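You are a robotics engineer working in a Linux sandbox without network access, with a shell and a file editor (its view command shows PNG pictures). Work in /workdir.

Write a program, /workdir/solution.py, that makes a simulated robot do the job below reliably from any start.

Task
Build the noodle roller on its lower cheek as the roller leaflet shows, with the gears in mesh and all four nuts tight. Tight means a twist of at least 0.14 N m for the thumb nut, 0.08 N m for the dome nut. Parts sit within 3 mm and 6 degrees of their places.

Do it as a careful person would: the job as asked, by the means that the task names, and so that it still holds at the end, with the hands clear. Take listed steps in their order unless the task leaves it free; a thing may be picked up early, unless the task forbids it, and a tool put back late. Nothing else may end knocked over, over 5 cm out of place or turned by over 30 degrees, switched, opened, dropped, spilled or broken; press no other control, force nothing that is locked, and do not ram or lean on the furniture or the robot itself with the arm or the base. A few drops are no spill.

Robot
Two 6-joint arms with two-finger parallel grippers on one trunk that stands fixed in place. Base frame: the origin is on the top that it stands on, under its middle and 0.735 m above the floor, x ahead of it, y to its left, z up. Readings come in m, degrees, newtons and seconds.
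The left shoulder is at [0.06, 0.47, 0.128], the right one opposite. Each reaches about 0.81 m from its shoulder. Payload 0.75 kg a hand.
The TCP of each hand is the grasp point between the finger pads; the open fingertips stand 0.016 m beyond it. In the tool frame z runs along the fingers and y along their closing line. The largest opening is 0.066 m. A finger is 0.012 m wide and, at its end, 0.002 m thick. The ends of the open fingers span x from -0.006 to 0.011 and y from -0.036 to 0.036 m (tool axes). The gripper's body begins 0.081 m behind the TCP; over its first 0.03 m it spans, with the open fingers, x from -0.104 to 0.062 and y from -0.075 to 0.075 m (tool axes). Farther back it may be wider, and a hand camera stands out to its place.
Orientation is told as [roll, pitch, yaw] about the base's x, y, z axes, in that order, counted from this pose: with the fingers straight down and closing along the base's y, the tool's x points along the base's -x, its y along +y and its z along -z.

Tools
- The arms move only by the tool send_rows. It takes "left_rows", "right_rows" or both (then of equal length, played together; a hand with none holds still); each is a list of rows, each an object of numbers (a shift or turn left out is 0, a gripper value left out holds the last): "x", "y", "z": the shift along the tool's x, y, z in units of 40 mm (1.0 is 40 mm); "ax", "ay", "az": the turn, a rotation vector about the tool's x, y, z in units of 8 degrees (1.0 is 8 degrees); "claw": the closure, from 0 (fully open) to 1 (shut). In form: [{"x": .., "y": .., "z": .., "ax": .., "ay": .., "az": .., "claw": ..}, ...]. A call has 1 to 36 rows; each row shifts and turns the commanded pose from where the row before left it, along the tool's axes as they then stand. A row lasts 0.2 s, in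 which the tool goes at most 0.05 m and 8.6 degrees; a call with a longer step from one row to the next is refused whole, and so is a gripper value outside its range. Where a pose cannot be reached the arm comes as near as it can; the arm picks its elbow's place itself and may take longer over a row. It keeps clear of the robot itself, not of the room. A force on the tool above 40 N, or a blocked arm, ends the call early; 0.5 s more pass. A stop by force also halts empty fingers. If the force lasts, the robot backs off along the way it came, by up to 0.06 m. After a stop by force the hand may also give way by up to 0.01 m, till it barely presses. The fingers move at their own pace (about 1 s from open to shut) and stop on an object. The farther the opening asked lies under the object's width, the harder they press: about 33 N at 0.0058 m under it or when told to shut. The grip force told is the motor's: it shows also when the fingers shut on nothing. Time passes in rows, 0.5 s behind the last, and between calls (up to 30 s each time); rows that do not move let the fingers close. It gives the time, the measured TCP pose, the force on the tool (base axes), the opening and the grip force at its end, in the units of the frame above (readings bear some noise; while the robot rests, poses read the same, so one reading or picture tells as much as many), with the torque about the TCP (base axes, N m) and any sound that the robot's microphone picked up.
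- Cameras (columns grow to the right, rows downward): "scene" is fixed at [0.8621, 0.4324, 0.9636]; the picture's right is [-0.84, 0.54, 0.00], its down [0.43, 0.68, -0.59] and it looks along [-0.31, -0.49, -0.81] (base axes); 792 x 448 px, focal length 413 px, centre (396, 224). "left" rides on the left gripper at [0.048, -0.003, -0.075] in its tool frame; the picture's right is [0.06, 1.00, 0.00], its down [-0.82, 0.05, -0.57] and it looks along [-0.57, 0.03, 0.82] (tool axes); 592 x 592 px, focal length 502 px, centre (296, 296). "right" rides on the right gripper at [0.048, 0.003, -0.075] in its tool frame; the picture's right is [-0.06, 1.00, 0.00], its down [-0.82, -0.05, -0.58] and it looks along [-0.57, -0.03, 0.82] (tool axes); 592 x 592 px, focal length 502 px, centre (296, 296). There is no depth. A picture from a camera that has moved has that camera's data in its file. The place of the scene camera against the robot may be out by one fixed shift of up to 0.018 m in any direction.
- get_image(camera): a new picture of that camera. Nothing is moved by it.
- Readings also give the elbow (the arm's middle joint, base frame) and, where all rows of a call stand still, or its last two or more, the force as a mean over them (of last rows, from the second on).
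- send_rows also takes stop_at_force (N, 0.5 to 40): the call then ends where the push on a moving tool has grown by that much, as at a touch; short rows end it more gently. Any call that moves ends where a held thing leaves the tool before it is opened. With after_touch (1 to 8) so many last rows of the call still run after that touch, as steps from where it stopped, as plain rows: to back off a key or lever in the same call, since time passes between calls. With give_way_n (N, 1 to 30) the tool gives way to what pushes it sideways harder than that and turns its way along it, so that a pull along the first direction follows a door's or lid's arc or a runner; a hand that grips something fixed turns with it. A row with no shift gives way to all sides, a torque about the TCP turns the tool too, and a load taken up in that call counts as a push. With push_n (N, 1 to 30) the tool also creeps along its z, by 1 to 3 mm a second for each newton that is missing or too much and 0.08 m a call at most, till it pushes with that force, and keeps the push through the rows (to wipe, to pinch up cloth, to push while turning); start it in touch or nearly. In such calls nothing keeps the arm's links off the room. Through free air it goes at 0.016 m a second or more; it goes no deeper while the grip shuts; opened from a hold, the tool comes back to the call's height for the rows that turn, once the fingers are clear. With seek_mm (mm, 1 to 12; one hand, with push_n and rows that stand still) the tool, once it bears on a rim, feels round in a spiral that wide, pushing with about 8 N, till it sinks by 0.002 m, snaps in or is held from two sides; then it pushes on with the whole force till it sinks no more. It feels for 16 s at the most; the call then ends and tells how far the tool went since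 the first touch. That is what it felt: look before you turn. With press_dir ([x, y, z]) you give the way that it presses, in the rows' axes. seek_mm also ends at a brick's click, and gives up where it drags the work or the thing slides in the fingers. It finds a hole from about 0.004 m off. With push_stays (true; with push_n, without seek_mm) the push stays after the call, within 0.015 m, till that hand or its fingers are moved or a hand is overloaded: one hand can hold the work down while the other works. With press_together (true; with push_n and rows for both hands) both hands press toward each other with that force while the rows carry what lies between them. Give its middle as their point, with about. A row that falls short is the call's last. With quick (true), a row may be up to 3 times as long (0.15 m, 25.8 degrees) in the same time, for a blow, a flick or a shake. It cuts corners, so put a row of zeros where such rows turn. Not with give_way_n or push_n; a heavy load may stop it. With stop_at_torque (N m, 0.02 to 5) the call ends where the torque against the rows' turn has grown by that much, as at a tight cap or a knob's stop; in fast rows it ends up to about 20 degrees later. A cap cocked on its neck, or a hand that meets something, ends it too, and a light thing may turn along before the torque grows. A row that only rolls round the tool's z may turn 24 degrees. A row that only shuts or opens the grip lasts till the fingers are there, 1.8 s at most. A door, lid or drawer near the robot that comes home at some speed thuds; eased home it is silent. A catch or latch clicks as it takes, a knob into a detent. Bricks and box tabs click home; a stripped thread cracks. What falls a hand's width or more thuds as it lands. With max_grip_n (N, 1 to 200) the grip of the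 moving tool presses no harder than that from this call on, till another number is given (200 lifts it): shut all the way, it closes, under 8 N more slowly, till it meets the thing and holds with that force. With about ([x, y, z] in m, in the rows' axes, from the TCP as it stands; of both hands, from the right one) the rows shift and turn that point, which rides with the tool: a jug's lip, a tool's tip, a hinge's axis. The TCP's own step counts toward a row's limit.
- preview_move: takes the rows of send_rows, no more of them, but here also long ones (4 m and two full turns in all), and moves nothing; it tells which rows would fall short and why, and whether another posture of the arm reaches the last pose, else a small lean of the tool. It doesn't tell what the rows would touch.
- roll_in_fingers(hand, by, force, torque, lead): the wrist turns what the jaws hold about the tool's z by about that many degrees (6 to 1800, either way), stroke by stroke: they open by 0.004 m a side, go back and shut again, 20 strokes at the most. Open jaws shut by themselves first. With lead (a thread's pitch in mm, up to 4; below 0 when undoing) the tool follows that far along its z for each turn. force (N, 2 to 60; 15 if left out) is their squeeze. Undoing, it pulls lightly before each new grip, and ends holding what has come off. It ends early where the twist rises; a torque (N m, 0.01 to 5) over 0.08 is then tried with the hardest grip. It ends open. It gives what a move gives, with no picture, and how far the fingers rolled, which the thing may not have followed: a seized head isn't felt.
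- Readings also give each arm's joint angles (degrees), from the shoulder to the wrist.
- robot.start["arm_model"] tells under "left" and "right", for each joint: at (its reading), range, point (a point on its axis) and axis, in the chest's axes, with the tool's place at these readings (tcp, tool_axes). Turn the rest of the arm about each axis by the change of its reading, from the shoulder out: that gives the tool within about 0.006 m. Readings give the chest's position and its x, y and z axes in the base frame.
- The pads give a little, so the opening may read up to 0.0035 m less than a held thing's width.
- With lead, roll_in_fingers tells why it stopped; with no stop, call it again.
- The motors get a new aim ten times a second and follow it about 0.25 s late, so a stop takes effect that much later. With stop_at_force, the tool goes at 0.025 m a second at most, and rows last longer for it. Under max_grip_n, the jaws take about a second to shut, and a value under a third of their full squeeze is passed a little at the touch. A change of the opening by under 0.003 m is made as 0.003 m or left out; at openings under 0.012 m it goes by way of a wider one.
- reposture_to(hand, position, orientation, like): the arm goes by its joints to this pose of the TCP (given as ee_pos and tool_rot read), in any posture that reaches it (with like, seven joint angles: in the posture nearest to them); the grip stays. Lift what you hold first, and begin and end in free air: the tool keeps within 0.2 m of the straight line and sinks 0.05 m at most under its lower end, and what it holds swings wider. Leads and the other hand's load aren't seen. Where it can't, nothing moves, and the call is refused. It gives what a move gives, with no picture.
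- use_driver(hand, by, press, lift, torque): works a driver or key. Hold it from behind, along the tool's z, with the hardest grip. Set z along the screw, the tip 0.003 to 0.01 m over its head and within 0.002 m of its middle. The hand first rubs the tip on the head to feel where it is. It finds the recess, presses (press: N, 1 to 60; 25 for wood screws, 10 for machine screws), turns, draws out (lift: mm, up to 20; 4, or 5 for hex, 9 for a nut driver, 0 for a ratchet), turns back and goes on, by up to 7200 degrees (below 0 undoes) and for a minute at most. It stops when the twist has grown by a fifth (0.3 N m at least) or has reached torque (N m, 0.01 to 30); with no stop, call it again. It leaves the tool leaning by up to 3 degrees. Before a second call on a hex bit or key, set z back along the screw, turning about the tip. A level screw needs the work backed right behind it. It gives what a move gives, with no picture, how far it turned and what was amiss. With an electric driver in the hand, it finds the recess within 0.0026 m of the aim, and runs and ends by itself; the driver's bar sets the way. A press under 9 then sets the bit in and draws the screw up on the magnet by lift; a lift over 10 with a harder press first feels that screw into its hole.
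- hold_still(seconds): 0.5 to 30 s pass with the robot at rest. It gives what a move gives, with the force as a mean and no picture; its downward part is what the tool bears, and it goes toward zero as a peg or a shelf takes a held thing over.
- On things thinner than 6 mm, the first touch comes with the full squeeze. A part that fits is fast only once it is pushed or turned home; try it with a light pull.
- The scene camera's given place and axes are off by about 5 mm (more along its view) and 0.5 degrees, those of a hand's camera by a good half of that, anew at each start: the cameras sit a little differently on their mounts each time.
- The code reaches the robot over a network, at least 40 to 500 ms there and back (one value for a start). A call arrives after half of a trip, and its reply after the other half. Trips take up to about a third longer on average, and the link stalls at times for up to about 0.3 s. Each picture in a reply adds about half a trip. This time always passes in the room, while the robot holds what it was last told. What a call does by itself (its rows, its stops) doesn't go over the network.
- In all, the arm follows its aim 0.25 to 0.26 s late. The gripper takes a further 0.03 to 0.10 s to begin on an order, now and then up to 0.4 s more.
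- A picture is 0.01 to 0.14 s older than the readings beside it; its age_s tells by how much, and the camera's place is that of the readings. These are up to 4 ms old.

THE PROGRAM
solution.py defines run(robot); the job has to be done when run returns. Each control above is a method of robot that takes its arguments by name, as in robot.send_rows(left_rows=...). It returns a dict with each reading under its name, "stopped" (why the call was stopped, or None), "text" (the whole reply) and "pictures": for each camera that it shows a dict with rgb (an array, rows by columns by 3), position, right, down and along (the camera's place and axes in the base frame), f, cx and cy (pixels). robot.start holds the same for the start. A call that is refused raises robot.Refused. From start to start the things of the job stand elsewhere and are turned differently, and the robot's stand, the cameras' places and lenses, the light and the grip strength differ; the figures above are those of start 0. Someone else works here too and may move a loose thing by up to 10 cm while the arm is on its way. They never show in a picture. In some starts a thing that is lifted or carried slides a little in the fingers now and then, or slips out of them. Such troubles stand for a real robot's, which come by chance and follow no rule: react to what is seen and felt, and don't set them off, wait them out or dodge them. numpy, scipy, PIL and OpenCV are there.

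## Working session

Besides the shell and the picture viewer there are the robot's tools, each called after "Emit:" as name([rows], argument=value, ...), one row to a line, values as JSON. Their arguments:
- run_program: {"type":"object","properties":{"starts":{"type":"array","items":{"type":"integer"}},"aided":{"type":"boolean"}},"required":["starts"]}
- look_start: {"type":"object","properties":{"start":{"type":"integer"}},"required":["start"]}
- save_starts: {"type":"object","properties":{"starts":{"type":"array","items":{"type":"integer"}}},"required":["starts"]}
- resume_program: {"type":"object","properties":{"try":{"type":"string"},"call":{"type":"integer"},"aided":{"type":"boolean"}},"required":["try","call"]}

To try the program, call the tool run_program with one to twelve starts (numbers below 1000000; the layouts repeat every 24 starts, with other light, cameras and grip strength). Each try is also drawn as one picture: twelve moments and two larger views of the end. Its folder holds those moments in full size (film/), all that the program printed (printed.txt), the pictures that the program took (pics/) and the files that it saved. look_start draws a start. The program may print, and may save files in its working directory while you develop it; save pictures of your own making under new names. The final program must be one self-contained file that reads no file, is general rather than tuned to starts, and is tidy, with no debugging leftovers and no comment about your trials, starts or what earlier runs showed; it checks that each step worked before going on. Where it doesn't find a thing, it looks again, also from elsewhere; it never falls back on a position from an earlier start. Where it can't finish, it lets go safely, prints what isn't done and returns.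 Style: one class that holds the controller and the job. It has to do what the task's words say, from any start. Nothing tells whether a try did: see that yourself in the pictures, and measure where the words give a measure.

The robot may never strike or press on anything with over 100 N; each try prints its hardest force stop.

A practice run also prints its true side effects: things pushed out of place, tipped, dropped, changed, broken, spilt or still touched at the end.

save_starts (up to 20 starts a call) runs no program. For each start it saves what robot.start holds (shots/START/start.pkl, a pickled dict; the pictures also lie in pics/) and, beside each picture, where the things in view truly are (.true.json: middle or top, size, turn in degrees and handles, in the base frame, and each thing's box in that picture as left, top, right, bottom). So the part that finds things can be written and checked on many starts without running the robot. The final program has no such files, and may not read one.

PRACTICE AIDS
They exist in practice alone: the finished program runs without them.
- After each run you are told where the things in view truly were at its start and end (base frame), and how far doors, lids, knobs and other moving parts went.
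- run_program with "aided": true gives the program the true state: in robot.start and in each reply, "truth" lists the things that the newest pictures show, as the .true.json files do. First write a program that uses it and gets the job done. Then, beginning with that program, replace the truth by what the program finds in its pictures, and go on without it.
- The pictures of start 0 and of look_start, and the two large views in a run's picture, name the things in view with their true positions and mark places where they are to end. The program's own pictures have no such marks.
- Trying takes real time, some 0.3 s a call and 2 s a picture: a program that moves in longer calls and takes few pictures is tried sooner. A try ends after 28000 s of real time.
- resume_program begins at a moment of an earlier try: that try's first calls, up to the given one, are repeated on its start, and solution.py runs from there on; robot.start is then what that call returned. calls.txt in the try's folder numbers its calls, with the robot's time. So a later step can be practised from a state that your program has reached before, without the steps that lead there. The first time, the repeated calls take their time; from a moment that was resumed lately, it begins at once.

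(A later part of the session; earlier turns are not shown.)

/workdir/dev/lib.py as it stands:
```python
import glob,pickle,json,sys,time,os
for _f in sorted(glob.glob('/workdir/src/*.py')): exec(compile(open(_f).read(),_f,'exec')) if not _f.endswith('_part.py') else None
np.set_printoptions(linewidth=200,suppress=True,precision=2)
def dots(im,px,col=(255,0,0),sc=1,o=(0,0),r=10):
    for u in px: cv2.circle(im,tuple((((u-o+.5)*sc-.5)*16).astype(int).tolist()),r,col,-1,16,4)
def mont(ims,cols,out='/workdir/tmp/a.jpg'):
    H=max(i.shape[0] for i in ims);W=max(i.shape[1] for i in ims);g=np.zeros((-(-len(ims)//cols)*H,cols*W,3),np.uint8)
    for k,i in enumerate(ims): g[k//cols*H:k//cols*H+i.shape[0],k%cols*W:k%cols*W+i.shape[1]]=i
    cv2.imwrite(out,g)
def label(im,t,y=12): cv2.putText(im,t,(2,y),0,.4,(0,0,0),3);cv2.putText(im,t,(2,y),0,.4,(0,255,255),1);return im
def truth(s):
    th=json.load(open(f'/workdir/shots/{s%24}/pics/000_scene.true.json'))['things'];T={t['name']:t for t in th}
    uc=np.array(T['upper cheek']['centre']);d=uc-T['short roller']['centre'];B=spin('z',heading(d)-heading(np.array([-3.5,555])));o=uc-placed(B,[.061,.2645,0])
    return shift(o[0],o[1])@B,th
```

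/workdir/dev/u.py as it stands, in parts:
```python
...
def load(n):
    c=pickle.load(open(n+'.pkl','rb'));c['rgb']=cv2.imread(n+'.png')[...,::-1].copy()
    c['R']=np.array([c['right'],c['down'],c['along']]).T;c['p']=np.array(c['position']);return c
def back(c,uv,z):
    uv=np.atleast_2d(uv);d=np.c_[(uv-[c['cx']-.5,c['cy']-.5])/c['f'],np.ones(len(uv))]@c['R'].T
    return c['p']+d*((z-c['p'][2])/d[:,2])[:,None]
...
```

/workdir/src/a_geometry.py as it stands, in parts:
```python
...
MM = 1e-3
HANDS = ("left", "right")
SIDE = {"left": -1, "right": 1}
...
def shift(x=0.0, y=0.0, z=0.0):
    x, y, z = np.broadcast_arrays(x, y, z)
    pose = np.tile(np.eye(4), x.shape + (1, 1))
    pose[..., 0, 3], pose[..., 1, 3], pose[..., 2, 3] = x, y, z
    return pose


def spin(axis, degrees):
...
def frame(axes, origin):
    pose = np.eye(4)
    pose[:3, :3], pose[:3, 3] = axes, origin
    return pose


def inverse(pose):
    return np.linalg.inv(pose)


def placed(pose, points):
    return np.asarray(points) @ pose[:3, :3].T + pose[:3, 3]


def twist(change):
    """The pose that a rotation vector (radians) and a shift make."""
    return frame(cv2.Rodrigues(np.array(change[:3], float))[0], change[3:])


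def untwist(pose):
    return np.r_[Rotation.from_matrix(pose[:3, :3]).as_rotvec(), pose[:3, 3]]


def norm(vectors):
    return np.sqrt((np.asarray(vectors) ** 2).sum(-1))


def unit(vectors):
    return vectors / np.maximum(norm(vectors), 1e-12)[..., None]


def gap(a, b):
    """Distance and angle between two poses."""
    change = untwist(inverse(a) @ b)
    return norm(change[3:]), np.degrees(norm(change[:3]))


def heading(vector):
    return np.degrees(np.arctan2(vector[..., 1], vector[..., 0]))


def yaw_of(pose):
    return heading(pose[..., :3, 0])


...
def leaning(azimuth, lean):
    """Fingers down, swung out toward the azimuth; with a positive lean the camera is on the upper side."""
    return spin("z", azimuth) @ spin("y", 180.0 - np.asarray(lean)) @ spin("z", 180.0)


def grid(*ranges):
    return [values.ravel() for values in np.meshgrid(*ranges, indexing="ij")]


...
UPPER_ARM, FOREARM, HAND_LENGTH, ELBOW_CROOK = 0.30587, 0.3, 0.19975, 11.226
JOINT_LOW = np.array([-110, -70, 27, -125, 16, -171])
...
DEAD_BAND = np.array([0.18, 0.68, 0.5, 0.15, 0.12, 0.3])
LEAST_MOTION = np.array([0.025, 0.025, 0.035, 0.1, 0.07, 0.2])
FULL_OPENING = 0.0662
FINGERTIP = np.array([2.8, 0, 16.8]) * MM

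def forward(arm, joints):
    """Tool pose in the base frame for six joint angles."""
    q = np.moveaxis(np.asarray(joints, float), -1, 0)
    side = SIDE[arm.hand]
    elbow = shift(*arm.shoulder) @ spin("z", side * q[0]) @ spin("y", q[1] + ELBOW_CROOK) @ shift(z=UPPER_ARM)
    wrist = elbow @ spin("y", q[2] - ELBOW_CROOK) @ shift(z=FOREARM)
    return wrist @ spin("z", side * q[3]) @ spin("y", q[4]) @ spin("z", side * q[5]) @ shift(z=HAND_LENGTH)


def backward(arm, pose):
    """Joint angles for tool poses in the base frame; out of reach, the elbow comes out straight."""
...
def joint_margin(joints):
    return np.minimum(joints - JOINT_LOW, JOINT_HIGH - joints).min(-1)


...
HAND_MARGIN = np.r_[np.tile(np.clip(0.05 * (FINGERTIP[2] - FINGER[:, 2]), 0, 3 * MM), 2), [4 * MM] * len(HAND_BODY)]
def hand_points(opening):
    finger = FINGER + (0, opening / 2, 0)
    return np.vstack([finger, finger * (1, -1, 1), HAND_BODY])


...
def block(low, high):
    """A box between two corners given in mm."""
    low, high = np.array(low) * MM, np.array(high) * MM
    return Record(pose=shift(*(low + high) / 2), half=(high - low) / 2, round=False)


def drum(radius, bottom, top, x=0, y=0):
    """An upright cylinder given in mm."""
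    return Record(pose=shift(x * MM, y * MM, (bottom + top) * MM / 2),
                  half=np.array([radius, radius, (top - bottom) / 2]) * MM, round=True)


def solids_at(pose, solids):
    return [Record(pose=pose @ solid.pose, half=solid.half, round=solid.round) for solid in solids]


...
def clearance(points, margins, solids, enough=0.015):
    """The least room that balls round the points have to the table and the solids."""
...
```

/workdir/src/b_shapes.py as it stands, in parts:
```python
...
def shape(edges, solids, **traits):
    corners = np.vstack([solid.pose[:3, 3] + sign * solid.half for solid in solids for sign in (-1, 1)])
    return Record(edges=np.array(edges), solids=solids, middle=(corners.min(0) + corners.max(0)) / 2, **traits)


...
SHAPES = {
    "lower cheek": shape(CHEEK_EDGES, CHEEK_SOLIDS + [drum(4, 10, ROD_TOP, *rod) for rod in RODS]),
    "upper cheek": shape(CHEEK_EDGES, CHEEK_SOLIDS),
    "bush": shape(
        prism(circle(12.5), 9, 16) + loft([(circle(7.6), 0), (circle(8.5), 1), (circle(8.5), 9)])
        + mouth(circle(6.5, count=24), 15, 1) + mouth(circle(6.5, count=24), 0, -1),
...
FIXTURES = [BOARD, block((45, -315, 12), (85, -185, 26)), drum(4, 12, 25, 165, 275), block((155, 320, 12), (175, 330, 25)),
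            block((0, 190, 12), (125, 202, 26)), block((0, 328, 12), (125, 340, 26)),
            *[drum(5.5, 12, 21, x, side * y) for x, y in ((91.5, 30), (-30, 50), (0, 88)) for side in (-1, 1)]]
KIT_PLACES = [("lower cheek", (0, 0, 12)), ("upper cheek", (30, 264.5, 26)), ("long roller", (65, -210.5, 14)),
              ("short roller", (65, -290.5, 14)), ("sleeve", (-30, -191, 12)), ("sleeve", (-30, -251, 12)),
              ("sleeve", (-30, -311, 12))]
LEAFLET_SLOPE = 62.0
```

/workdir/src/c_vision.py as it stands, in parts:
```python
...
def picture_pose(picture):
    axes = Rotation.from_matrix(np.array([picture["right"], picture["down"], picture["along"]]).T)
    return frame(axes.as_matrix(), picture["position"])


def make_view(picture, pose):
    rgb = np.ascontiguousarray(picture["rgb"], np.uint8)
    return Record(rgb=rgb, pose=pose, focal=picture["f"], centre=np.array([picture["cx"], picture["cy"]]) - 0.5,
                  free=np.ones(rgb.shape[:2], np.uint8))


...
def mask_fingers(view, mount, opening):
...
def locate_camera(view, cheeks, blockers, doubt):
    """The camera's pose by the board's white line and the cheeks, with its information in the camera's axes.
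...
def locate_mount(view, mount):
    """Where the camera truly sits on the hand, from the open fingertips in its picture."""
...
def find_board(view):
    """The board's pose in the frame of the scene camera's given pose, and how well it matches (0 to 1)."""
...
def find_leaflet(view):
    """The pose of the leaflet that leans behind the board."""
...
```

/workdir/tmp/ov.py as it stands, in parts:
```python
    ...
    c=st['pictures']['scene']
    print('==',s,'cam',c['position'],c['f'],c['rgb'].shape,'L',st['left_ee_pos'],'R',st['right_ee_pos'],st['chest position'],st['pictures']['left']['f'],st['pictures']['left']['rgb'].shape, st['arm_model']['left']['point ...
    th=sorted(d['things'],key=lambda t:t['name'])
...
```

```bash
cd /workdir; cat > tmp/t.py <<'E'
exec(open('dev/lib.py').read())
def rd(o,h): return frame(Rotation.from_euler('xyz',o[h+'_tool_rot'],degrees=True).as_matrix()@np.diag([-1,1,-1]),o[h+'_ee_pos'])
for s in (2,3,4):
  L=pickle.load(open(f'runs/008_start{s}/log.pkl','rb'));st=pickle.load(open(f'shots/{s}/start.pkl','rb'))
  for h in HANDS:
    arm=Record(hand=h,shoulder=np.array([.06,-.47*SIDE[h],.128]))
    T0=rd(st,h);P=[np.eye(4)];idx=[];Q=[];tau=[]
    for n,k,o,_,_ in L:
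        if n=='send_rows' and h+'_rows' in k and k[h+'_rows']!=[{}]:
            if 'out of reach' in o['text'] or o['stopped']: break
            for r in k[h+'_rows']:
                P.append(P[-1]@twist(np.r_[np.radians(8*np.array([r['ax'],r['ay'],r['az']])),.04*np.array([r['x'],r['y'],r['z']])]))
            idx.append(len(P)-1);Q.append(np.delete(o[h+'_joint angles'],2))
    P=np.array(P);idx=np.array(idx);Q=np.array(Q)
    def f(x):
        q=backward(arm,T0@twist(x[:6]*np.r_[[.01745]*3,[.001]*3])@P);d=q[idx]-q[idx-1];tot=q[idx]-q[np.r_[0,idx[:-1]]]
        return ((Q-q[idx]+np.sign(d)*x[6:12]-x[12:18])*(abs(tot)>3))
    for free in (np.r_[6:18],np.r_[0:18],np.r_[0:12]):
        def g(y):
            x=np.zeros(18);x[free]=y;return x
        o=least_squares(lambda y:f(g(y)).ravel(),np.zeros(len(free)),loss='soft_l1',f_scale=.2);x=g(o.x)
        print(s,h,len(idx),x[:6],x[6:12],x[12:],'res',1.48*np.median(abs(f(x)),0))
    print('   init rot',st[h+'_tool_rot'])
E
python3 tmp/t.py
```

```text
2 left 51 [0. 0. 0. 0. 0. 0.] [0.09 0.7  0.6  0.2  0.25 0.43] [-0.19  0.47 -0.08  0.39  0.2  -0.27] res [0.1  0.08 0.02 0.11 0.19 0.18]
2 left 51 [ 0.74 -0.49  0.95  5.09 -3.47 -6.12] [0.18 0.73 0.76 0.3  0.28 0.48] [-0.87  0.92  0.46 -0.04  0.04 -0.06] res [0.07 0.16 0.17 0.02 0.26 0.22]
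2 left 51 [ 0.26  0.26  0.11 -0.55  0.06 -0.61] [0.1  0.67 0.65 0.2  0.26 0.45] [0. 0. 0. 0. 0. 0.] res [0.07 0.12 0.07 0.21 0.28 0.22]
   init rot [0.9, 0.8, -0.3]
2 right 49 [0. 0. 0. 0. 0. 0.] [0.06 0.67 0.57 0.25 0.31 0.44] [-0.13  0.56 -0.17  0.26  0.34 -0.12] res [0.04 0.12 0.31 0.13 0.2  0.16]
2 right 49 [-0.81 -0.37 -0.41  1.7   2.16 -4.55] [0.14 0.77 0.86 0.29 0.26 0.37] [-0.33  0.7   0.49 -0.25  0.29  0.02] res [0.03 0.09 0.3  0.07 0.25 0.23]
2 right 49 [-0.25  0.12 -0.03 -1.02  0.6  -0.38] [0.06 0.71 0.69 0.18 0.28 0.37] [0. 0. 0. 0. 0. 0.] res [0.1  0.17 0.18 0.05 0.38 0.23]
   init rot [-1.0, 0.8, 0.2]
3 left 48 [0. 0. 0. 0. 0. 0.] [0.16 0.74 0.67 0.33 0.27 0.48] [-0.37  0.07  0.49  0.39 -0.07 -0.39] res [0.15 0.13 0.27 0.27 0.27 0.35]
3 left 48 [ 1.08 -0.7   0.07  0.28  0.06 -7.68] [0.25 0.77 0.86 0.37 0.31 0.42] [-0.12  0.73  0.68 -0.07  0.06 -0.09] res [0.08 0.04 0.11 0.01 0.46 0.23]
3 left 48 [ 0.7  -0.01  0.   -0.98  0.17 -1.87] [0.18 0.71 0.64 0.37 0.24 0.4 ] [0. 0. 0. 0. 0. 0.] res [0.08 0.15 0.24 0.09 0.46 0.18]
   init rot [1.1, 0.7, -0.4]
3 right 48 [0. 0. 0. 0. 0. 0.] [0.06 0.69 0.51 0.3  0.26 0.36] [-0.15  0.56 -0.25  0.34  0.36 -0.22] res [0.07 0.18 0.23 0.09 0.39 0.33]
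3 right 48 [-0.8  -0.5  -0.66  2.06  1.13 -5.64] [0.14 0.76 0.81 0.28 0.36 0.36] [-0.37  0.76  0.69 -0.09  0.02  0.12] res [0.04 0.13 0.15 0.04 0.39 0.16]
3 right 48 [-0.29  0.08 -0.16 -1.25 -0.01 -1.11] [0.07 0.65 0.56 0.26 0.33 0.34] [0. 0. 0. 0. 0. 0.] res [0.08 0.18 0.25 0.08 0.4  0.26]
   init rot [-0.9, 0.8, 0.1]
4 left 48 [0. 0. 0. 0. 0. 0.] [0.05 0.79 0.55 0.18 0.2  0.34] [-0.22  0.09  0.51  0.41 -0.05 -0.21] res [0.06 0.11 0.06 0.3  0.22 0.25]
4 left 48 [ 1.06 -0.64 -1.07 -3.54  5.63 -7.87] [0.17 0.76 0.53 0.2  0.21 0.36] [ 1.06  0.9   0.65 -0.18 -0.04 -0.17] res [0.06 0.07 0.15 0.08 0.18 0.27]
4 left 48 [ 0.56 -0.09 -0.01 -0.11  0.42 -1.82] [0.07 0.77 0.42 0.15 0.24 0.34] [0. 0. 0. 0. 0. 0.] res [0.03 0.19 0.29 0.1  0.35 0.26]
   init rot [0.9, 0.9, 0.0]
4 right 46 [0. 0. 0. 0. 0. 0.] [0.09 0.68 0.54 0.27 0.31 0.36] [-0.17  0.28  0.22  0.27  0.12 -0.22] res [0.1  0.16 0.14 0.18 0.18 0.23]
4 right 46 [-1.05 -0.93  0.85 -6.19 -6.2  -8.73] [0.2  0.75 0.7  0.36 0.26 0.32] [1.08 1.17 0.59 0.   0.15 0.12] res [0.11 0.1  0.23 0.11 0.28 0.21]
4 right 46 [-0.38 -0.06 -0.2  -0.63 -0.22 -1.33] [0.12 0.61 0.49 0.28 0.24 0.32] [0. 0. 0. 0. 0. 0.] res [0.12 0.08 0.26 0.04 0.28 0.27]
   init rot [-0.9, 0.8, 0.4]
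```

```bash
cd /workdir; cat runs/007_start2/solution.py | sed -n '/^def run/,$p'; head -c 3000 runs/007_start2/printed.txt; cat runs/006_start2/solution.py | sed -n '/^def run/,$p'
```

```text
def run(robot):
    c=C(robot); h='right'
    p=np.array([.5,-.3,.3]); R=tilt(0,35,True)
    c.jmove(h,[.4,-.3,.3],rpy(0,0,0))
    c.jmove(h,p,R); q0=ik(h,p,R)
    D=[]
    def go(qs,tag):
        rows=[]
        for q in qs:
            a,A=c.cmd[h]; b,B=fk(h,q)
            d=A.T@(b-a)/.04;r=Rot.from_matrix(A.T@B).as_rotvec(degrees=True)/8
            rows.append(dict(zip(('x','y','z','ax','ay','az'),map(float,[*d,*r])))); c.cmd[h]=(b,B)
        o=c.call('send_rows',right_rows=rows)
        D.append((tag,qs[-1],{k:v for k,v in o.items() if k!='pictures'}))
    e=np.radians([1,1,-1,1,1,1]); q=q0.copy()
    q=q+e*2; go([q-e,q],'pre')
    for i in range(10): q=q+e*.02; go([q],'s.02')
    for i in range(10): q=q+e*.06; go([q],'s.06')
    for i in range(10): q=q+e*.2; go([q],'s.2')
    for i in range(8): q=q+e*.6; go([q],'s.6')
    for i in range(10): q=q-e*1.; go([q+e*.01,q],'s1+tiny')
    for i in range(8): q=q+e*1.; go([q,q,q],'s1+zero')
    for i in range(8):
        q=q-e*1.; a=np.radians([.3,.8,-.7,.5,.4,.5])
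        go([q+a*k for k in (1.6,-1.45,1.3,-1.15,1,-.85,.7,0)],'dither')
    pickle.dump((q0,D),open('id.pkl','wb'))
right [ 0.4 -0.3  0.3] err mm [-0.7  2.1 -8.5] dq [0.13 0.73 0.77 0.3  0.09 0.33] [1.3, 0.1, -3.3] 1.6
right [ 0.5 -0.3  0.3] err mm [ 1.3 -0.4 -6. ] dq [-0.38  0.48  0.15  0.75 -0.05  0.5 ] [7.9, 4.9, 4.9] 6.8
def run(robot):
    t0=time.time()
    c=C(robot); h='right'
    p=np.array([.5,-.2,.25]); R=tilt(15,35,True)
    c.jmove(h,[.4,-.3,.3],rpy(0,0,0))
    c.jmove(h,p,R); q0=ik(h,p,R)
    D=[]
    def go(qs,tag):
        rows=[]
        for q in qs:
            a,A=c.cmd[h]; b,B=fk(h,q)
            d=A.T@(b-a)/.04;r=Rot.from_matrix(A.T@B).as_rotvec(degrees=True)/8
            rows.append(dict(zip(('x','y','z','ax','ay','az'),map(float,[*d,*r])))); c.cmd[h]=(b,B)
        o=c.call('send_rows',right_rows=rows)
        D.append((tag,qs[-1],{k:v for k,v in o.items() if k!='pictures'}))
    for i in range(4): go([q0],'rest')
    for j in range(6):
        e=np.eye(6)[j]*np.radians(.4 if j<3 else .6)
        for k in [1,2,3,4,5,4,3,2,1,0,-1,-2,-1,0]: go([q0+e*k],f'j{j}')
    pickle.dump((q0,D),open('id.pkl','wb'))
    import os
    print(t0,time.time(),os.cpu_count(),os.getcwd(),os.path.exists('/workdir/dev'))
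```

```bash
cd /workdir; cat > tmp/t.py <<'E'
exec(open('dev/lib.py').read())
q0,D=pickle.load(open('runs/007_start2/id.pkl','rb'))
arm=Record(hand='right',shoulder=np.array([.06,-.47,.128]))
def jac(q):
    T=forward(arm,q);P=forward(arm,q+np.eye(6)*1e-3)
    return np.array([np.r_[Rotation.from_matrix(p[:3,:3]@T[:3,:3].T).as_rotvec(),p[:3,3]-T[:3,3]] for p in P]).T/np.radians(1e-3)
for tag,q,o in D[::1]:
    qr=np.delete(o['right_joint angles'],2);tau=jac(qr).T@np.r_[o['right_torque'],o['right_ft_force']]
    print(f'{tag:8s}',qr-np.degrees(q),tau)
E
python3 tmp/t.py
```

```text
pre      [-0.38 -0.82  1.25  0.25 -0.35 -0.5 ] [-0.53  0.89  2.83  0.01  1.7  -0.11]
s.02     [-0.4  -0.64  1.17  0.23 -0.37 -0.32] [-0.62  1.33  3.32  0.06  1.94 -0.09]
s.02     [-0.42 -0.66  1.19  0.21 -0.39 -0.34] [-0.45  0.82  2.92  0.08  1.84 -0.07]
s.02     [-0.44 -0.48  0.81  0.69 -0.11 -0.36] [-0.59  1.34  3.48  0.1   2.   -0.01]
s.02     [-0.46 -0.5   0.83  0.77 -0.13 -0.38] [-0.48  0.82  3.16  0.1   1.99 -0.02]
s.02     [-0.48 -0.42  0.65  0.75 -0.05 -0.4 ] [-0.81  1.3   3.56 -0.01  2.13 -0.08]
s.02     [-0.5  -0.44  0.67  0.73 -0.07 -0.42] [-0.95  1.2   3.27 -0.09  1.94 -0.05]
s.02     [-0.52 -0.46  0.69  0.71 -0.09 -0.44] [-0.29  1.23  3.13  0.17  1.81 -0.04]
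s.02     [-0.54 -0.48  0.71  0.69 -0.11 -0.36] [-0.61  0.93  2.9   0.02  1.83 -0.05]
s.02     [-0.46 -0.4   0.63  0.67 -0.03 -0.38] [-0.67  1.21  3.36  0.09  1.99 -0.06]
s.02     [-0.48 -0.42  0.65  0.65 -0.05 -0.4 ] [-0.63  1.08  3.09  0.01  1.81 -0.08]
s.06     [-0.34 -0.48  0.71  0.59 -0.01 -0.36] [-0.45  0.77  2.82  0.11  1.77 -0.08]
s.06     [-0.4  -0.54  0.77  0.43 -0.07 -0.22] [-0.61  1.02  2.68  0.07  1.67 -0.05]
s.06     [-0.36 -0.6   0.83  0.37 -0.13 -0.18] [-0.6   0.51  2.23  0.01  1.55 -0.07]
s.06     [-0.32 -0.66  0.89  0.21 -0.29 -0.14] [-0.69 -0.08  1.21 -0.15  1.11 -0.04]
s.06     [-0.38 -0.32  0.45  0.45  0.25 -0.2 ] [-0.58  0.88  2.81  0.03  1.74 -0.04]
s.06     [-0.44 -0.38  0.51  0.69  0.19 -0.36] [-0.1   1.18  3.01  0.31  1.81  0.07]
s.06     [-0.5  -0.44  0.57  0.63  0.13 -0.42] [-0.56  1.22  3.14  0.09  1.9   0.01]
s.06     [-0.36 -0.5   0.63  0.57  0.07 -0.48] [-0.53  0.37  2.07 -0.02  1.55 -0.04]
s.06     [-0.22 -0.46  0.69  0.51  0.01 -0.14] [-0.86  0.78  3.18 -0.01  2.16 -0.02]
s.06     [-0.28 -0.52  0.75  0.45 -0.05 -0.2 ] [-0.71  0.34  2.21 -0.04  1.64 -0.05]
s.2      [-0.38 -0.62  0.95  0.45 -0.15 -0.1 ] [-0.52  0.64  2.6  -0.02  1.66 -0.07]
s.2      [-0.28 -0.62  1.05  0.35 -0.25  0.  ] [-1.04  1.09  3.36 -0.07  2.1  -0.05]
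s.2      [-0.48 -0.72  1.05  0.75 -0.35 -0.3 ] [-0.64  1.08  3.3   0.08  2.05  0.05]
s.2      [-0.18 -0.52  0.85  0.35 -0.05 -0.1 ] [-1.08  1.2   3.2  -0.09  1.91 -0.05]
s.2      [-0.28 -0.52  0.85  0.45 -0.15 -0.1 ] [-0.7   1.    3.26 -0.01  2.04 -0.01]
s.2      [-0.18 -0.62  0.95  0.35 -0.25  0.  ] [-0.25  0.53  2.42  0.14  1.61 -0.06]
s.2      [-0.38 -0.22  0.35  0.35  0.45 -0.1 ] [-0.52  0.86  2.81 -0.    1.79 -0.04]
s.2      [-0.38 -0.42  0.55  0.25  0.25 -0.3 ] [-0.65  0.67  2.31 -0.09  1.59 -0.01]
s.2      [-0.38 -0.52  0.75  0.35  0.05 -0.2 ] [-0.34  0.66  2.76  0.01  1.83 -0.1 ]
s.2      [-0.38 -0.52  0.65  0.55 -0.05 -0.3 ] [-0.16  1.15  3.28  0.2   2.01  0.03]
s.6      [-0.28 -0.22  0.15  0.35  0.45 -0.3 ] [-0.93  1.16  3.27 -0.18  2.01 -0.09]
s.6      [-0.28 -0.42  0.25  0.45  0.25 -0.5 ] [-0.36  1.15  3.36  0.05  2.09 -0.02]
s.6      [-0.28 -0.62  0.75  0.35 -0.15 -0.4 ] [-0.37  1.22  3.29 -0.03  2.03 -0.11]
s.6      [-0.08 -0.42  0.45  0.05  0.15 -0.2 ] [-0.54  1.03  3.06 -0.11  1.92 -0.09]
s.6      [-0.08 -0.62  0.75 -0.15 -0.15  0.  ] [-0.03  1.1   2.77  0.07  1.71 -0.09]
s.6      [-0.28 -0.32  0.15  0.15  0.45 -0.2 ] [-0.68  0.98  3.25 -0.13  2.14 -0.07]
s.6      [-0.28 -0.62  0.75  0.15 -0.15 -0.6 ] [-0.77  1.35  3.34 -0.22  2.03 -0.07]
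s.6      [-0.18 -0.52  0.65  0.05  0.15 -0.3 ] [-0.55  1.49  3.59 -0.1   2.21 -0.07]
s1+tiny  [ 0.12  0.48 -0.35  0.65  0.45  0.  ] [ 0.68 -0.75 -1.9   0.26 -1.15  0.09]
s1+tiny  [-0.08  0.78 -0.35  0.35  0.15 -0.1 ] [ 0.3  -0.31 -2.97 -0.04 -2.19 -0.03]
s1+tiny  [ 0.12  0.98 -0.65  0.65  0.35 -0.1 ] [ 0.44  0.   -2.63  0.07 -2.11  0.06]
s1+tiny  [ 0.12  0.78 -0.45  0.55  0.35  0.  ] [ 0.88 -0.65 -3.43  0.16 -2.38  0.08]
s1+tiny  [ 0.02  0.78 -0.45  0.55  0.15 -0.2 ] [ 0.35 -0.42 -3.14 -0.08 -2.2   0.  ]
s1+tiny  [ 0.02  0.88 -0.35  0.45  0.05 -0.1 ] [ 0.66 -0.57 -3.31 -0.06 -2.27 -0.05]
s1+tiny  [ 0.02  0.88 -0.45  0.95  0.55 -0.2 ] [ 0.58 -0.97 -3.4  -0.01 -2.14  0.12]
s1+tiny  [ 0.02  0.98 -0.45  0.85  0.15 -0.3 ] [ 0.87 -0.3  -2.97  0.15 -2.11  0.1 ]
s1+tiny  [ 0.22  0.98 -0.55  0.55  0.55  0.3 ] [ 0.92 -0.27 -2.59  0.18 -1.79  0.12]
s1+tiny  [ 0.02  0.88 -0.45  0.85  0.35 -0.1 ] [ 0.54 -0.25 -2.83  0.   -1.94  0.11]
s1+zero  [-0.38 -0.12  0.55  0.35  0.05 -0.4 ] [-0.26  1.22  3.15  0.19  1.78 -0.1 ]
s1+zero  [-0.28 -0.32  0.45  0.25  0.35 -0.4 ] [-0.46  1.02  3.34  0.08  2.02 -0.1 ]
s1+zero  [-0.28 -0.52  0.85  0.45 -0.15 -0.2 ] [-0.39  0.87  2.88  0.11  1.81  0.02]
s1+zero  [-0.38 -0.62  0.95  0.25 -0.35 -0.2 ] [-0.23  1.19  3.44  0.16  2.06 -0.08]
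s1+zero  [-0.28 -0.32  0.55  0.15  0.15 -0.5 ] [-0.41  1.32  3.24  0.01  1.9  -0.11]
s1+zero  [-0.38 -0.42  0.75  0.35 -0.15 -0.2 ] [-0.46  1.26  3.41 -0.02  2.07 -0.1 ]
s1+zero  [-0.28 -0.22  0.45  0.25 -0.05 -0.2 ] [-0.33 -0.08  0.46 -0.16  0.51 -0.03]
s1+zero  [-0.28 -0.32  0.55  0.15  0.05 -0.3 ] [-0.5   0.61  2.88 -0.01  1.97 -0.03]
dither   [-0.08  0.68 -0.25  0.55 -0.05 -0.2 ] [ 0.65 -0.67 -3.1  -0.02 -2.22 -0.03]
dither   [-0.08  0.48 -0.15  0.45  0.55 -0.1 ] [ 0.09  0.72  0.49  0.07 -0.01  0.08]
dither   [-0.08  0.48 -0.05  0.55  0.15 -0.1 ] [ 0.13 -0.36 -2.52 -0.15 -1.76 -0.03]
dither   [ 0.02  0.48 -0.15  0.75  0.25 -0.2 ] [ 0.25 -0.23 -1.32 -0.02 -0.98  0.05]
dither   [-0.08  0.58 -0.15  0.65  0.25 -0.3 ] [ 0.43  0.36 -0.93  0.04 -0.83 -0.02]
dither   [-0.08  0.68 -0.15  0.75 -0.05 -0.3 ] [ 0.39 -0.77 -3.2  -0.12 -2.07  0.01]
dither   [-0.18  0.38  0.25  0.85 -0.05 -0.3 ] [ 0.09  0.04 -0.76 -0.03 -0.53  0.04]
dither   [-0.18  0.28  0.15  0.95  0.05 -0.2 ] [ 0.15 -0.3  -1.42 -0.01 -0.85  0.06]
```

```bash
cd /workdir; python3 - <<'E'
import re
s=open('src/b_shapes.py').read()
s=s.replace('LEAFLET_SLOPE = 62.0','LEAFLET_SLOPE = 60.0')
s=s.replace('(65, -210.5, 14)','(60, -210.5, 14)').replace('(65, -290.5, 14)','(60, -290.5, 14)').replace('(-30, -191','(-35, -191').replace('(-30, -251','(-35, -251').replace('(-30, -311','(-35, -311')
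open('src/b_shapes.py','w').write(s)
s=open('src/a_geometry.py').read()
s=s.replace('''def forward(arm, joints):
    """Tool pose in the base frame for six joint angles."""
    q = np.moveaxis(np.asarray(joints, float), -1, 0)
    side = SIDE[arm.hand]
    elbow = shift(*arm.shoulder) @ spin("z", side * q[0]) @ spin("y", q[1] + ELBOW_CROOK) @ shift(z=UPPER_ARM)
    wrist = elbow @ spin("y", q[2] - ELBOW_CROOK) @ shift(z=FOREARM)
    return wrist @ spin("z", side * q[3]) @ spin("y", q[4]) @ spin("z", side * q[5]) @ shift(z=HAND_LENGTH)
''','''def links(arm, joints):
    """Poses of the elbow, the wrist and the tool in the base frame for six joint angles."""
    q = np.moveaxis(np.asarray(joints, float), -1, 0)
    side = SIDE[arm.hand]
    elbow = shift(*arm.shoulder) @ spin("z", side * q[0]) @ spin("y", q[1] + ELBOW_CROOK) @ shift(z=UPPER_ARM)
    wrist = elbow @ spin("y", q[2] - ELBOW_CROOK) @ shift(z=FOREARM) @ spin("z", side * q[3]) @ spin("y", q[4])
    return elbow, wrist, wrist @ spin("z", side * q[5]) @ shift(z=HAND_LENGTH)


def forward(arm, joints):
    return links(arm, joints)[2]


def jacobian(arm, joints, point=(0, 0, 0)):
    """Turn (radians) and shift of a point of the tool for a degree of each joint, in the base frame."""
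    elbow, wrist, tool = links(arm, joints)
    side = SIDE[arm.hand]
    axes = np.array([(0, 0, side), elbow[:3, 1], elbow[:3, 1], side * unit(wrist[:3, 3] - elbow[:3, 3]),
                     wrist[:3, 1], side * tool[:3, 2]])
    levers = placed(tool, point) - ([arm.shoulder] * 2 + [elbow[:3, 3]] + [wrist[:3, 3]] * 3)
    return np.radians(np.c_[axes, np.cross(axes, levers)].T)
''')
s=s.replace('''FULL_OPENING =''','''PARKED = np.array([0.0, -25, 95, 0, 70, 0])
FULL_OPENING =''')
open('src/a_geometry.py','w').write(s)
E
cat > src/d_control.py <<'E'


# ---------------------------------------------------------------- the job

class Trouble(Exception):
    """A step did not work."""


class RollerBuilder:
    def __init__(self, robot):
        self.robot = robot
        self.arms, self.parts, self.views, self.fixtures = {}, [], [], list(FIXTURES)
        for hand in HANDS:
            model = robot.start["arm_model"][hand]
            self.arms[hand] = Record(
                hand=hand, shoulder=np.round(robot.start["chest position"], 3) + model["point"][1], base=np.eye(4),
                offsets=np.zeros(6), bias=np.zeros(6), opening=FULL_OPENING, held=None, sightings=[])
        self.read(robot.start)
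        for hand, arm in self.arms.items():
            arm.aim = forward(arm, arm.told)
            arm.mount = inverse(arm.aim) @ picture_pose(robot.start["pictures"][hand])

    # ------------------------------------------------------------ moving

    def read(self, reply):
        """Takes over a reply's readings; the tool's pose sharpens the rounded joint angles."""
        self.reply = reply
        for hand, arm in self.arms.items():
            told = np.delete(reply[f"{hand}_joint angles"], 2)
            tool = forward(arm, told)
            turn = Rotation.from_euler("xyz", reply[f"{hand}_tool_rot"], degrees=True).as_matrix() * (-1, 1, -1)
            miss = np.r_[Rotation.from_matrix(turn @ tool[:3, :3].T).as_rotvec(), reply[f"{hand}_ee_pos"] - tool[:3, 3]]
            weights = 1 / np.repeat([6e-4, 0.12 * MM], 3)
            slopes = jacobian(arm, told) * weights[:, None]
            arm.told = told + np.linalg.solve(slopes.T @ slopes + np.eye(6) / 0.03 ** 2, slopes.T @ (miss * weights))
            arm.width = reply[f"{hand}_width"]

    @staticmethod
    def joints(arm):
        return arm.told + arm.offsets

    def tool(self, arm):
        return arm.base @ forward(arm, self.joints(arm))

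    @staticmethod
    def solve(arm, poses):
        return backward(arm, inverse(arm.base) @ poses)

    @staticmethod
    def margin(arm, joints):
        return np.minimum(joint_margin(joints), joint_margin(joints - arm.offsets))

    def send(self, arm, aims, **options):
        """Commands a series of poses in the base frame."""
        rows = []
        for aim in aims:
            distance, angle = gap(arm.aim, aim)
            count = int(max(distance / 0.045, angle / 8.4)) + 1
            start, change = arm.aim, untwist(inverse(arm.aim) @ aim)
            for share in np.linspace(0, 1, count + 1)[1:]:
                step = untwist(inverse(arm.aim) @ start @ twist(change * share))
                values = np.r_[np.degrees(step[:3]) / 8, step[3:] / 0.04]
                rows.append(dict(zip(("ax", "ay", "az", "x", "y", "z"), values.tolist())))
                arm.aim = arm.aim @ twist(step)
        for first in range(0, len(rows), 36):
            self.read(self.robot.send_rows(**{f"{arm.hand}_rows": rows[first:first + 36]}, **options))
            if self.reply["stopped"] or "out of reach" in self.reply["text"]:
                arm.aim, arm.in_step = forward(arm, arm.told), False
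                raise Trouble(f"the {arm.hand} arm stopped: {self.reply['stopped'] or 'out of reach'}")

    def synchronise(self, arm):
        """Makes the commanded pose known again by commanding it outright; for free air only."""
        turn = Rotation.from_matrix(arm.aim[:3, :3] * (-1, 1, -1)).as_euler("xyz", degrees=True)
        self.read(self.robot.reposture_to(hand=arm.hand, position=arm.aim[:3, 3].tolist(), orientation=turn.tolist(),
                                          like=np.insert(arm.told, 2, 0).tolist()))
        arm.in_step = True

    def follow(self, arm, path, **options):
        """Runs through joint angles, aiming past them by as much as friction holds each joint back."""
        slack, before, aims = np.zeros(6), self.joints(arm), []
        for joints in path:
            slack = np.clip(slack + (joints - before) / LEAST_MOTION, -1, 1)
            aims.append(joints - arm.offsets - arm.bias + DEAD_BAND * slack)
            before = joints
        self.send(arm, forward(arm, np.array(aims)), **options)

    def jaws(self, arm, opening, **options):
        arm.opening = opening
        row = {"claw": float(np.clip(1 - opening / 0.066, 0, 1))}
        self.read(self.robot.send_rows(**{f"{arm.hand}_rows": [row]}, **options))

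    # ------------------------------------------------------------ keeping clear

    def solids(self, *skipped):
        """Everything that stands on the table."""
        return self.fixtures + [solid for part in self.parts if not part.holder and all(part is not s for s in skipped)
                                for solid in solids_at(part.pose, part.shape.solids)]

    def obstacles(self, arm, *skipped):
        other = self.arms[HANDS[arm.hand == "left"]]
        return self.solids(*skipped) + solids_at(other.base, arm_solids(other, self.joints(other)))

    @staticmethod
    def room(arm, joints, solids, opening, load=np.zeros((0, 3))):
        """How much room the arm has, with the points of a load in its tool frame."""
        elbow, wrist, tool = (arm.base @ link for link in links(arm, joints))
        forearm = np.linspace(elbow[:3, 3], wrist[:3, 3], 10)
        return min(clearance(forearm, 0.04, solids),
                   clearance(placed(tool, np.vstack([hand_points(opening), load])),
                             np.r_[HAND_MARGIN, np.zeros(len(load))], solids))

    @staticmethod
    def between(arm, start, goal, distance=0.036, angle=7.5):
        """A straight way in joint space, in steps of at most this size, without its start."""
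        poses = forward(arm, np.linspace(start, goal, 9))
        count = max(max(d / distance, a / angle) for d, a in map(gap, poses, poses[1:])) * 8
        return np.linspace(start, goal, int(count) + 2)[1:]

    def route(self, arm, goal):
        """Corners of a free way to the goal, lifting the arm at its shoulder where needed."""
        start, solids = self.joints(arm), self.obstacles(arm)
        load = placed(arm.held.grip, arm.held.shape.points) if arm.held else np.zeros((0, 3))
        ends = [(forward(arm, joints)[:3, 3], self.room(arm, joints, solids, arm.width, load)) for joints in (start, goal)]

        def free(a, b):
            for joints in self.between(arm, a, b, 0.008, 4):
                place = forward(arm, joints)[:3, 3]
                needed = min(0.014, *[room - MM + 0.1 * max(0, norm(place - end) - 0.02) for end, room in ends])
                if self.room(arm, joints, solids, arm.width, load) < needed:
                    return False
            return True

        def lifts(joints):
            raised = [joints + (0, -up - fold, 1.6 * fold, 0, 0, 0) for up in (0, 6, 14, 24, 36) for fold in (0, 15)]
            return [corner for corner in raised if corner[1] > JOINT_LOW[1] and free(joints, corner)]

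        if free(start, goal):
            return [start, goal]
        arrivals = lifts(goal)
        ways = [[start, a, b, goal] for a in lifts(start) for b in arrivals]
        ways += [[start, a, np.r_[(a[0] + b[0]) / 2, PARKED[1:3], (a[3:] + b[3:]) / 2], b, goal] for _, a, b, _ in ways]
        for way in sorted(ways, key=lambda way: np.abs(np.diff(way, axis=0))[:, :3].sum()):
            if all(map(free, way[1:-2], way[2:-1])):
                return way
        raise Trouble(f"the {arm.hand} arm finds no free way")

    def travel(self, arm, goal):
        way = self.route(arm, goal)
        self.follow(arm, np.vstack([self.between(arm, a, b) for a, b in zip(way, way[1:])]))

    def park(self, arm):
        if np.abs(self.joints(arm) - PARKED)[:3].max() > 6:
            self.travel(arm, np.r_[PARKED[:5], self.joints(arm)[5]])
        if not arm.in_step:
            self.synchronise(arm)

    # ------------------------------------------------------------ looking

    def snapshot(self, arm):
        view = make_view(self.robot.get_image(camera=arm.hand)["pictures"][arm.hand], self.tool(arm) @ arm.mount)
        view.arm, view.told = arm, arm.told
        mask_fingers(view, arm.mount, arm.width + (MM if arm.held else 0))
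        return view

    def look(self, arm, target, direction, distance, lowest=0.0):
        """Takes a picture of a point from as near to a direction as the arm gets."""
        azimuth, lean = grid(np.arange(0, 360, 10), np.arange(-60, 90, 5))
        poses = leaning(azimuth, lean)
        cameras = poses @ arm.mount @ spin("x", 4)
        poses[:, :3, 3] = target - cameras[:, :3, 2] * distance - cameras[:, :3, 3]
        joints = self.solve(arm, poses)
        cost = np.degrees(np.arccos(np.clip(cameras[:, :3, 2] @ unit(np.array(direction, float)), -1, 1)))
        cost += 0.04 * np.abs(joints - self.joints(arm)).sum(1)
        usable, solids = np.flatnonzero((self.margin(arm, joints) > 2) & (poses[:, 2, 3] > lowest)), self.obstacles(arm)
        for index in sorted(usable, key=cost.item):
            if self.room(arm, joints[index], solids, arm.width) > 0.012:
                self.travel(arm, joints[index])
                self.read(self.robot.send_rows(**{f"{arm.hand}_rows": [{}]}))
                return self.snapshot(arm)
        return None

    def sight(self, view, doubt):
        """Locates a hand camera's view on the board and keeps that for the arm's calibration."""
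        cheeks = [part.pose for part in self.parts if "cheek" in part.kind and not part.holder]
        view.located, view.information = locate_camera(view, cheeks, self.solids(), doubt)

    def calibrate(self, arm):
        """Fits the joints' offsets, the arm's place and the camera's turn to the located views."""
        views = [view for view in self.views if view.arm is arm]
        told, seen = np.array([view.told for view in views]), inverse(np.array([view.located for view in views]))
        floor = np.diag(np.repeat([np.radians(0.05), 0.2 * MM], 3) ** 2)
        weights = [np.linalg.cholesky(inverse(4 * inverse(view.information + np.eye(6)) + floor)).T for view in views]
        scales = np.r_[[3] * 6, 0.015, 0.015, 0.001, [np.radians(0.3)] * 3]

        def misfit(values):
            change = values * scales
            arm.offsets, arm.base = change[:6], shift(*change[6:9]) @ self.base
            arm.mount = shift(*FINGERTIP) @ twist(np.r_[change[9:], 0, 0, 0]) @ shift(*-FINGERTIP) @ arm.first_mount
            off = seen @ arm.base @ forward(arm, told + arm.offsets) @ arm.mount
            off = np.c_[Rotation.from_matrix(off[:, :3, :3]).as_rotvec(), off[:, :3, 3]]
            return np.r_[(weights @ off[..., None]).ravel(), values]

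        values = least_squares(misfit, np.zeros(12), loss="soft_l1").x
        self.misfit = misfit(least_squares(misfit, values, loss="cauchy", f_scale=2).x)
        for view in views:
            view.pose = arm.base @ forward(arm, view.told + arm.offsets) @ arm.mount

    def find_bench(self):
        """Moves the hands out of the scene camera's way and finds the board and the leaflet."""
        for arm in self.arms.values():
            raised = backward(arm, shift(0.02, 0, 0.06) @ arm.aim)
            aside = np.r_[0, raised[1:]]
            way = [arm.told, raised, aside, PARKED] if joint_margin(raised) > 0 else [arm.told, np.r_[0, arm.told[1:]], PARKED]
            self.follow(arm, np.vstack([self.between(arm, a, b) for a, b in zip(way, way[1:])]))
            self.synchronise(arm)
        picture = self.robot.get_image(camera="scene")["pictures"]["scene"]
        given = picture_pose(picture)
        self.scene = make_view(picture, given)
        board, match = find_board(self.scene)
        if match < 0.5:
            raise Trouble("the roller board is not to be seen")
        for kind, place in KIT_PLACES:
            self.add(kind, shift(*np.array(place) * MM))
        self.scene.pose = inverse(board) @ given
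        self.sight(self.scene, 1)
        self.scene.pose = self.scene.located
        board = given @ inverse(self.scene.pose)
        self.base = inverse(shift(*board[:2, 3]) @ spin("z", yaw_of(board)))
        self.fixtures += solids_at(find_leaflet(self.scene)[0], SHAPES["leaflet"].solids)
        for arm in self.arms.values():
            arm.base = self.base

    def add(self, kind, pose):
        self.parts.append(Record(kind=kind, shape=SHAPES[kind], pose=pose, holder=None, fitted=False))

    def survey(self, arm):
        """Photographs the arm's half of the table, and calibrates the arm on these pictures."""
        side = -SIDE[arm.hand]
        shoulder = placed(self.base, arm.shoulder)
        for number, (x, y, swing, slant) in enumerate(SURVEY):
            target = np.array([x, side * y, 15]) * MM
            direction = spin("z", heading(target - shoulder) + side * swing) @ spin("y", 180 - slant)
            view = self.look(arm, target, direction[:3, 2], 0.09 + 0.25 / np.cos(np.radians(slant)), lowest=0.22)
            if view is None:
                continue
            if not hasattr(arm, "first_mount"):
                arm.first_mount = arm.mount = locate_mount(view, arm.mount)
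            self.sight(view, 5 if number < 2 else 1.5)
            self.views.append(view)
            self.calibrate(arm)
        self.park(arm)


SURVEY = [(30, 60, 15, 0), (40, 0, 40, 15), (20, 200, 15, 0), (180, 60, 10, 15), (200, 300, 10, 10), (0, 350, 15, 0),
          (40, 30, 0, 40), (170, 150, -25, 40), (150, 330, 25, 40), (-20, 260, -40, 35), (0, 100, -30, 35)]
E
cat >> src/a_geometry.py <<'E'


def arm_solids(arm, joints):
    """Rough solids round an arm, in the base frame."""
    elbow, _, tool = links(arm, joints)
    half = arm.width / MM / 2
    hand = [block((-7, -half - 9, 0), (13, half + 9, 17)), block((-14, -half - 19, -25), (20, half + 19, 0)),
            block((-25, -half - 24, -76), (30, half + 24, -25)), block((-16, -75, -101), (35, 75, -76)),
            block((-106, -28, -135), (0, 28, -88)), block((35, -12, -100), (64, 12, -73)),
            block((-28, -32, -220), (28, 32, -101))]
    return solids_at(tool, hand) + solids_at(elbow @ spin("y", joints[2] - ELBOW_CROOK), [drum(40, -30, 300)])
E
python3 - <<'E'
s=open('/workdir/src/b_shapes.py').read()
s=s.replace('''    return Record(edges=np.array(edges), solids=solids, middle=(corners.min(0) + corners.max(0)) / 2, **traits)''','''    edges = np.array(edges)
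    _, spread_out = np.unique(np.round(edges[:, :3] / (5 * MM)), axis=0, return_index=True)
    return Record(edges=edges, points=edges[spread_out, :3], solids=solids, middle=(corners.min(0) + corners.max(0)) / 2,
                  **traits)''')
open('/workdir/src/b_shapes.py','w').write(s)
E
cat > dev/hooks.py <<'E'


# ======== DEV HOOKS ========
import pickle as _pk, time as _time, traceback as _tb, os as _os
np.set_printoptions(linewidth=220, suppress=True, precision=2)
cv2.setNumThreads(1)
_LOG = open('log.txt', 'w', buffering=1)
class Spy:
    def __init__(s, robot, n=0):
        s.r, s.start, s.Refused, s.n, s.f, s.clock, s.truth = robot, robot.start, robot.Refused, n, open('calls.pk', 'wb'), 0, robot.start.get('truth')
        global SPY; SPY = s
        _pk.dump(('start', {}, {a: b for a, b in robot.start.items() if a != 'pictures'}), s.f)
    def __getattr__(s, name):
        def call(**k):
            o = getattr(s.r, name)(**k); s.n += 1; s.clock = o.get('clock', s.clock)
            if 'truth' in o and name == 'get_image': s.truth = o['truth']
            _pk.dump((name, k, {a: b for a, b in o.items() if a != 'pictures'}), s.f); s.f.flush()
            odd = [l for l in o['text'].split('\n') if not l.startswith(('clock', 'left_', 'right_', 'chest', 'left joints', 'right joints'))]
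            if name != 'get_image' and (odd or o['stopped']): LOG('  !!', name, o['stopped'], odd)
            return o
        return call
def LOG(*a): print(f'[{SPY.n} {SPY.clock:.0f}s]', *a, file=_LOG)
def _keep(view, name, **more):
    cv2.imwrite(name + '.jpg', view.rgb[..., ::-1], [cv2.IMWRITE_JPEG_QUALITY, 97, cv2.IMWRITE_JPEG_SAMPLING_FACTOR, cv2.IMWRITE_JPEG_SAMPLING_FACTOR_444])
    view.name = _os.path.abspath(name)
    _pk.dump({**{k: v for k, v in vars(view).items() if k not in ('rgb', 'free')}, 'free': cv2.imencode('.png', view.free)[1], 'truth': SPY.truth, **more}, open(name + '.pk', 'wb'))
_snapshot = RollerBuilder.snapshot
def _snap(self, arm):
    view = _snapshot(self, arm)
    _os.makedirs('v', exist_ok=True)
    light = Record(**{**vars(view), 'arm': Record(**{**vars(arm), 'held': None, 'sightings': None})})
    _keep(light, f'v/{SPY.n:04d}', parts=[{k: v for k, v in vars(p).items() if k not in ('shape', 'holder', 'seat')} | {'held': bool(p.holder)} for p in self.parts], fixtures=self.fixtures[len(FIXTURES):], base=self.base)
    view.name = light.name
    return view
RollerBuilder.snapshot = _snap
E
cat > dev/build.sh <<'E'
#!/bin/bash
# build.sh [experiment.py]  -> solution.py (without argument: the final file, LOG lines stripped)
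cd /workdir
if [ -n "$1" ]; then cat src/*.py dev/hooks.py "$1" > solution.py; else cat src/*.py | grep -v '^ *LOG(' > solution.py; fi
python3 -m py_compile solution.py && wc -l solution.py
E
chmod +x dev/build.sh; mkdir -p exp
cat > exp/survey.py <<'E'
def run(robot):
    try:
        job = RollerBuilder(Spy(robot))
        job.find_bench(); _keep(job.scene, 'scene', base=job.base)
        for arm in job.arms.values():
            job.survey(arm)
            LOG(arm.hand, arm.offsets, (arm.base - job.base)[:3, 3] * 1000, arm.mount[:3, 3] * 1000, norm(job.misfit[:-12].reshape(-1, 6)))
        rng = np.random.default_rng(0)
        for arm in job.arms.values():
            for lean, daz in ((38, 20), (-38, 170)):
                p = np.array([0.1, -SIDE[arm.hand] * .1, .26]); az = heading(p - placed(arm.base, arm.shoulder))
                q = job.solve(arm, shift(*p) @ leaning(az - daz * SIDE[arm.hand], lean)); LOG('id', q, job.margin(arm, q))
                q[2] = max(q[2], 45); q[1] -= 4
                job.travel(arm, q)
                for k in range(12): job.follow(arm, [q + rng.normal(0, 1, 6) * [.4, .4, .6, 1, 1, 1]])
            job.park(arm)
    except Exception: LOG(_tb.format_exc())
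E
dev/build.sh exp/survey.py; cat > tmp/t.py <<'E'
exec(open('dev/lib.py').read())
for s in range(24):
    st=pickle.load(open(f'shots/{s}/start.pkl','rb'))
    print(s,st['left_ee_pos'],st['right_ee_pos'],np.delete(st['left_joint angles'],2)[:3],np.delete(st['right_joint angles'],2)[:3])
E
python3 tmp/t.py
```

```text
941 solution.py
0 [0.3159, 0.1583, 0.2303] [0.3215, -0.7223, 0.2195] [50.6  9.5 77.5] [-43.9   1.8  89.5]
1 [0.3226, 0.143, 0.2296] [0.3154, -0.7297, 0.2652] [51.2 12.9 72.9] [-45.4   2.5  79.8]
2 [0.3108, 0.1683, 0.2303] [0.3128, -0.1634, 0.2536] [50.3  7.2 80.5] [50.5  8.7 74. ]
3 [0.3372, 0.1029, 0.2292] [0.302, -0.1838, 0.2786] [52.9 22.  59.4] [49.8  4.8 74.4]
4 [0.3144, 0.1625, 0.2811] [0.3321, -0.1155, 0.2298] [50.3 10.1 66.8] [52.4 18.9 64.1]
5 [0.2728, 0.0956, 0.2751] [0.3238, -0.1382, 0.2651] [60.4 17.2 57.8] [51.5 14.9 63.1]
6 [0.3256, 0.1364, 0.2512] [0.3225, -0.1405, 0.2297] [51.5 15.  65.7] [51.5 13.2 72.4]
7 [0.3337, 0.1149, 0.2652] [0.3133, -0.1612, 0.2301] [52.4 21.  53.9] [50.6  8.7 78.6]
8 [0.339, 0.0965, 0.2292] [0.3003, -0.1878, 0.2983] [53.2 23.7 56.7] [49.6  4.9 70.4]
9 [0.2835, 0.0535, 0.2683] [0.3116, -0.1645, 0.2303] [61.8 28.9 40.4] [50.5  7.9 79.6]
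10 [0.3316, 0.1208, 0.2667] [0.2995, -0.1878, 0.2869] [52.1 19.7 55.7] [49.7  4.1 73.6]
11 [0.3416, 0.0875, 0.2288] [0.3266, -0.1303, 0.2295] [53.6 26.1 52.9] [51.8 15.5 69.2]
12 [0.3343, 0.1153, 0.2691] [0.3059, -0.1765, 0.2752] [52.3 21.4 52.5] [50.   6.4 72.9]
13 [0.3184, 0.154, 0.2508] [0.313, -0.1618, 0.2305] [50.7 10.9 71.6] [50.6  8.4 78.8]
14 [0.3179, 0.1539, 0.2301] [0.3243, -0.1385, 0.2587] [50.8 10.4 76.2] [51.5 14.7 64.7]
15 [0.3258, 0.1361, 0.2298] [0.2968, -0.1911, 0.2737] [51.5 14.4 70.6] [49.7  2.8 77.9]
16 [0.3521, 0.2244, 0.2301] [0.3614, -0.6725, 0.2166] [40.   5.1 83.3] [-33.8   1.8  90.1]
17 [0.3341, 0.1146, 0.2695] [0.3074, -0.173, 0.2306] [52.3 21.4 52.4] [50.2  6.1 81.9]
18 [0.3363, 0.1046, 0.2297] [0.3533, -0.2209, 0.23] [52.9 21.6 59.9] [40.3  5.8 82.4]
19 [0.3403, 0.0926, 0.2293] [0.3176, -0.1525, 0.2657] [53.4 24.8 55. ] [50.9 11.6 67.8]
20 [0.3738, 0.2633, 0.2307] [0.2773, -0.0744, 0.2696] [33.4  3.9 84.7] [61.2 22.3 50.9]
21 [0.3182, 0.1528, 0.2296] [0.3216, -0.1424, 0.2297] [50.8 10.7 75.9] [51.3 12.8 73. ]
22 [0.3513, 0.2261, 0.2307] [0.3395, -0.089, 0.2289] [39.9  4.8 83.6] [53.7 25.3 54.1]
23 [0.3234, 0.142, 0.2299] [0.3103, -0.1675, 0.231] [51.2 13.2 72.4] [50.4  7.2 80.4]
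```

```bash
cd /workdir; python3 - <<'E'
s=open('src/d_control.py').read()
s=s.replace('''            raised = backward(arm, shift(0.02, 0, 0.06) @ arm.aim)
            aside = np.r_[0, raised[1:]]
            way = [arm.told, raised, aside, PARKED] if joint_margin(raised) > 0 else [arm.told, np.r_[0, arm.told[1:]], PARKED]
''','''            way = [arm.told, arm.told - (0, 16, 0, 0, 0, 0), PARKED]
''')
open('src/d_control.py','w').write(s)
E
dev/build.sh exp/survey.py
```

```text
939 solution.py
```

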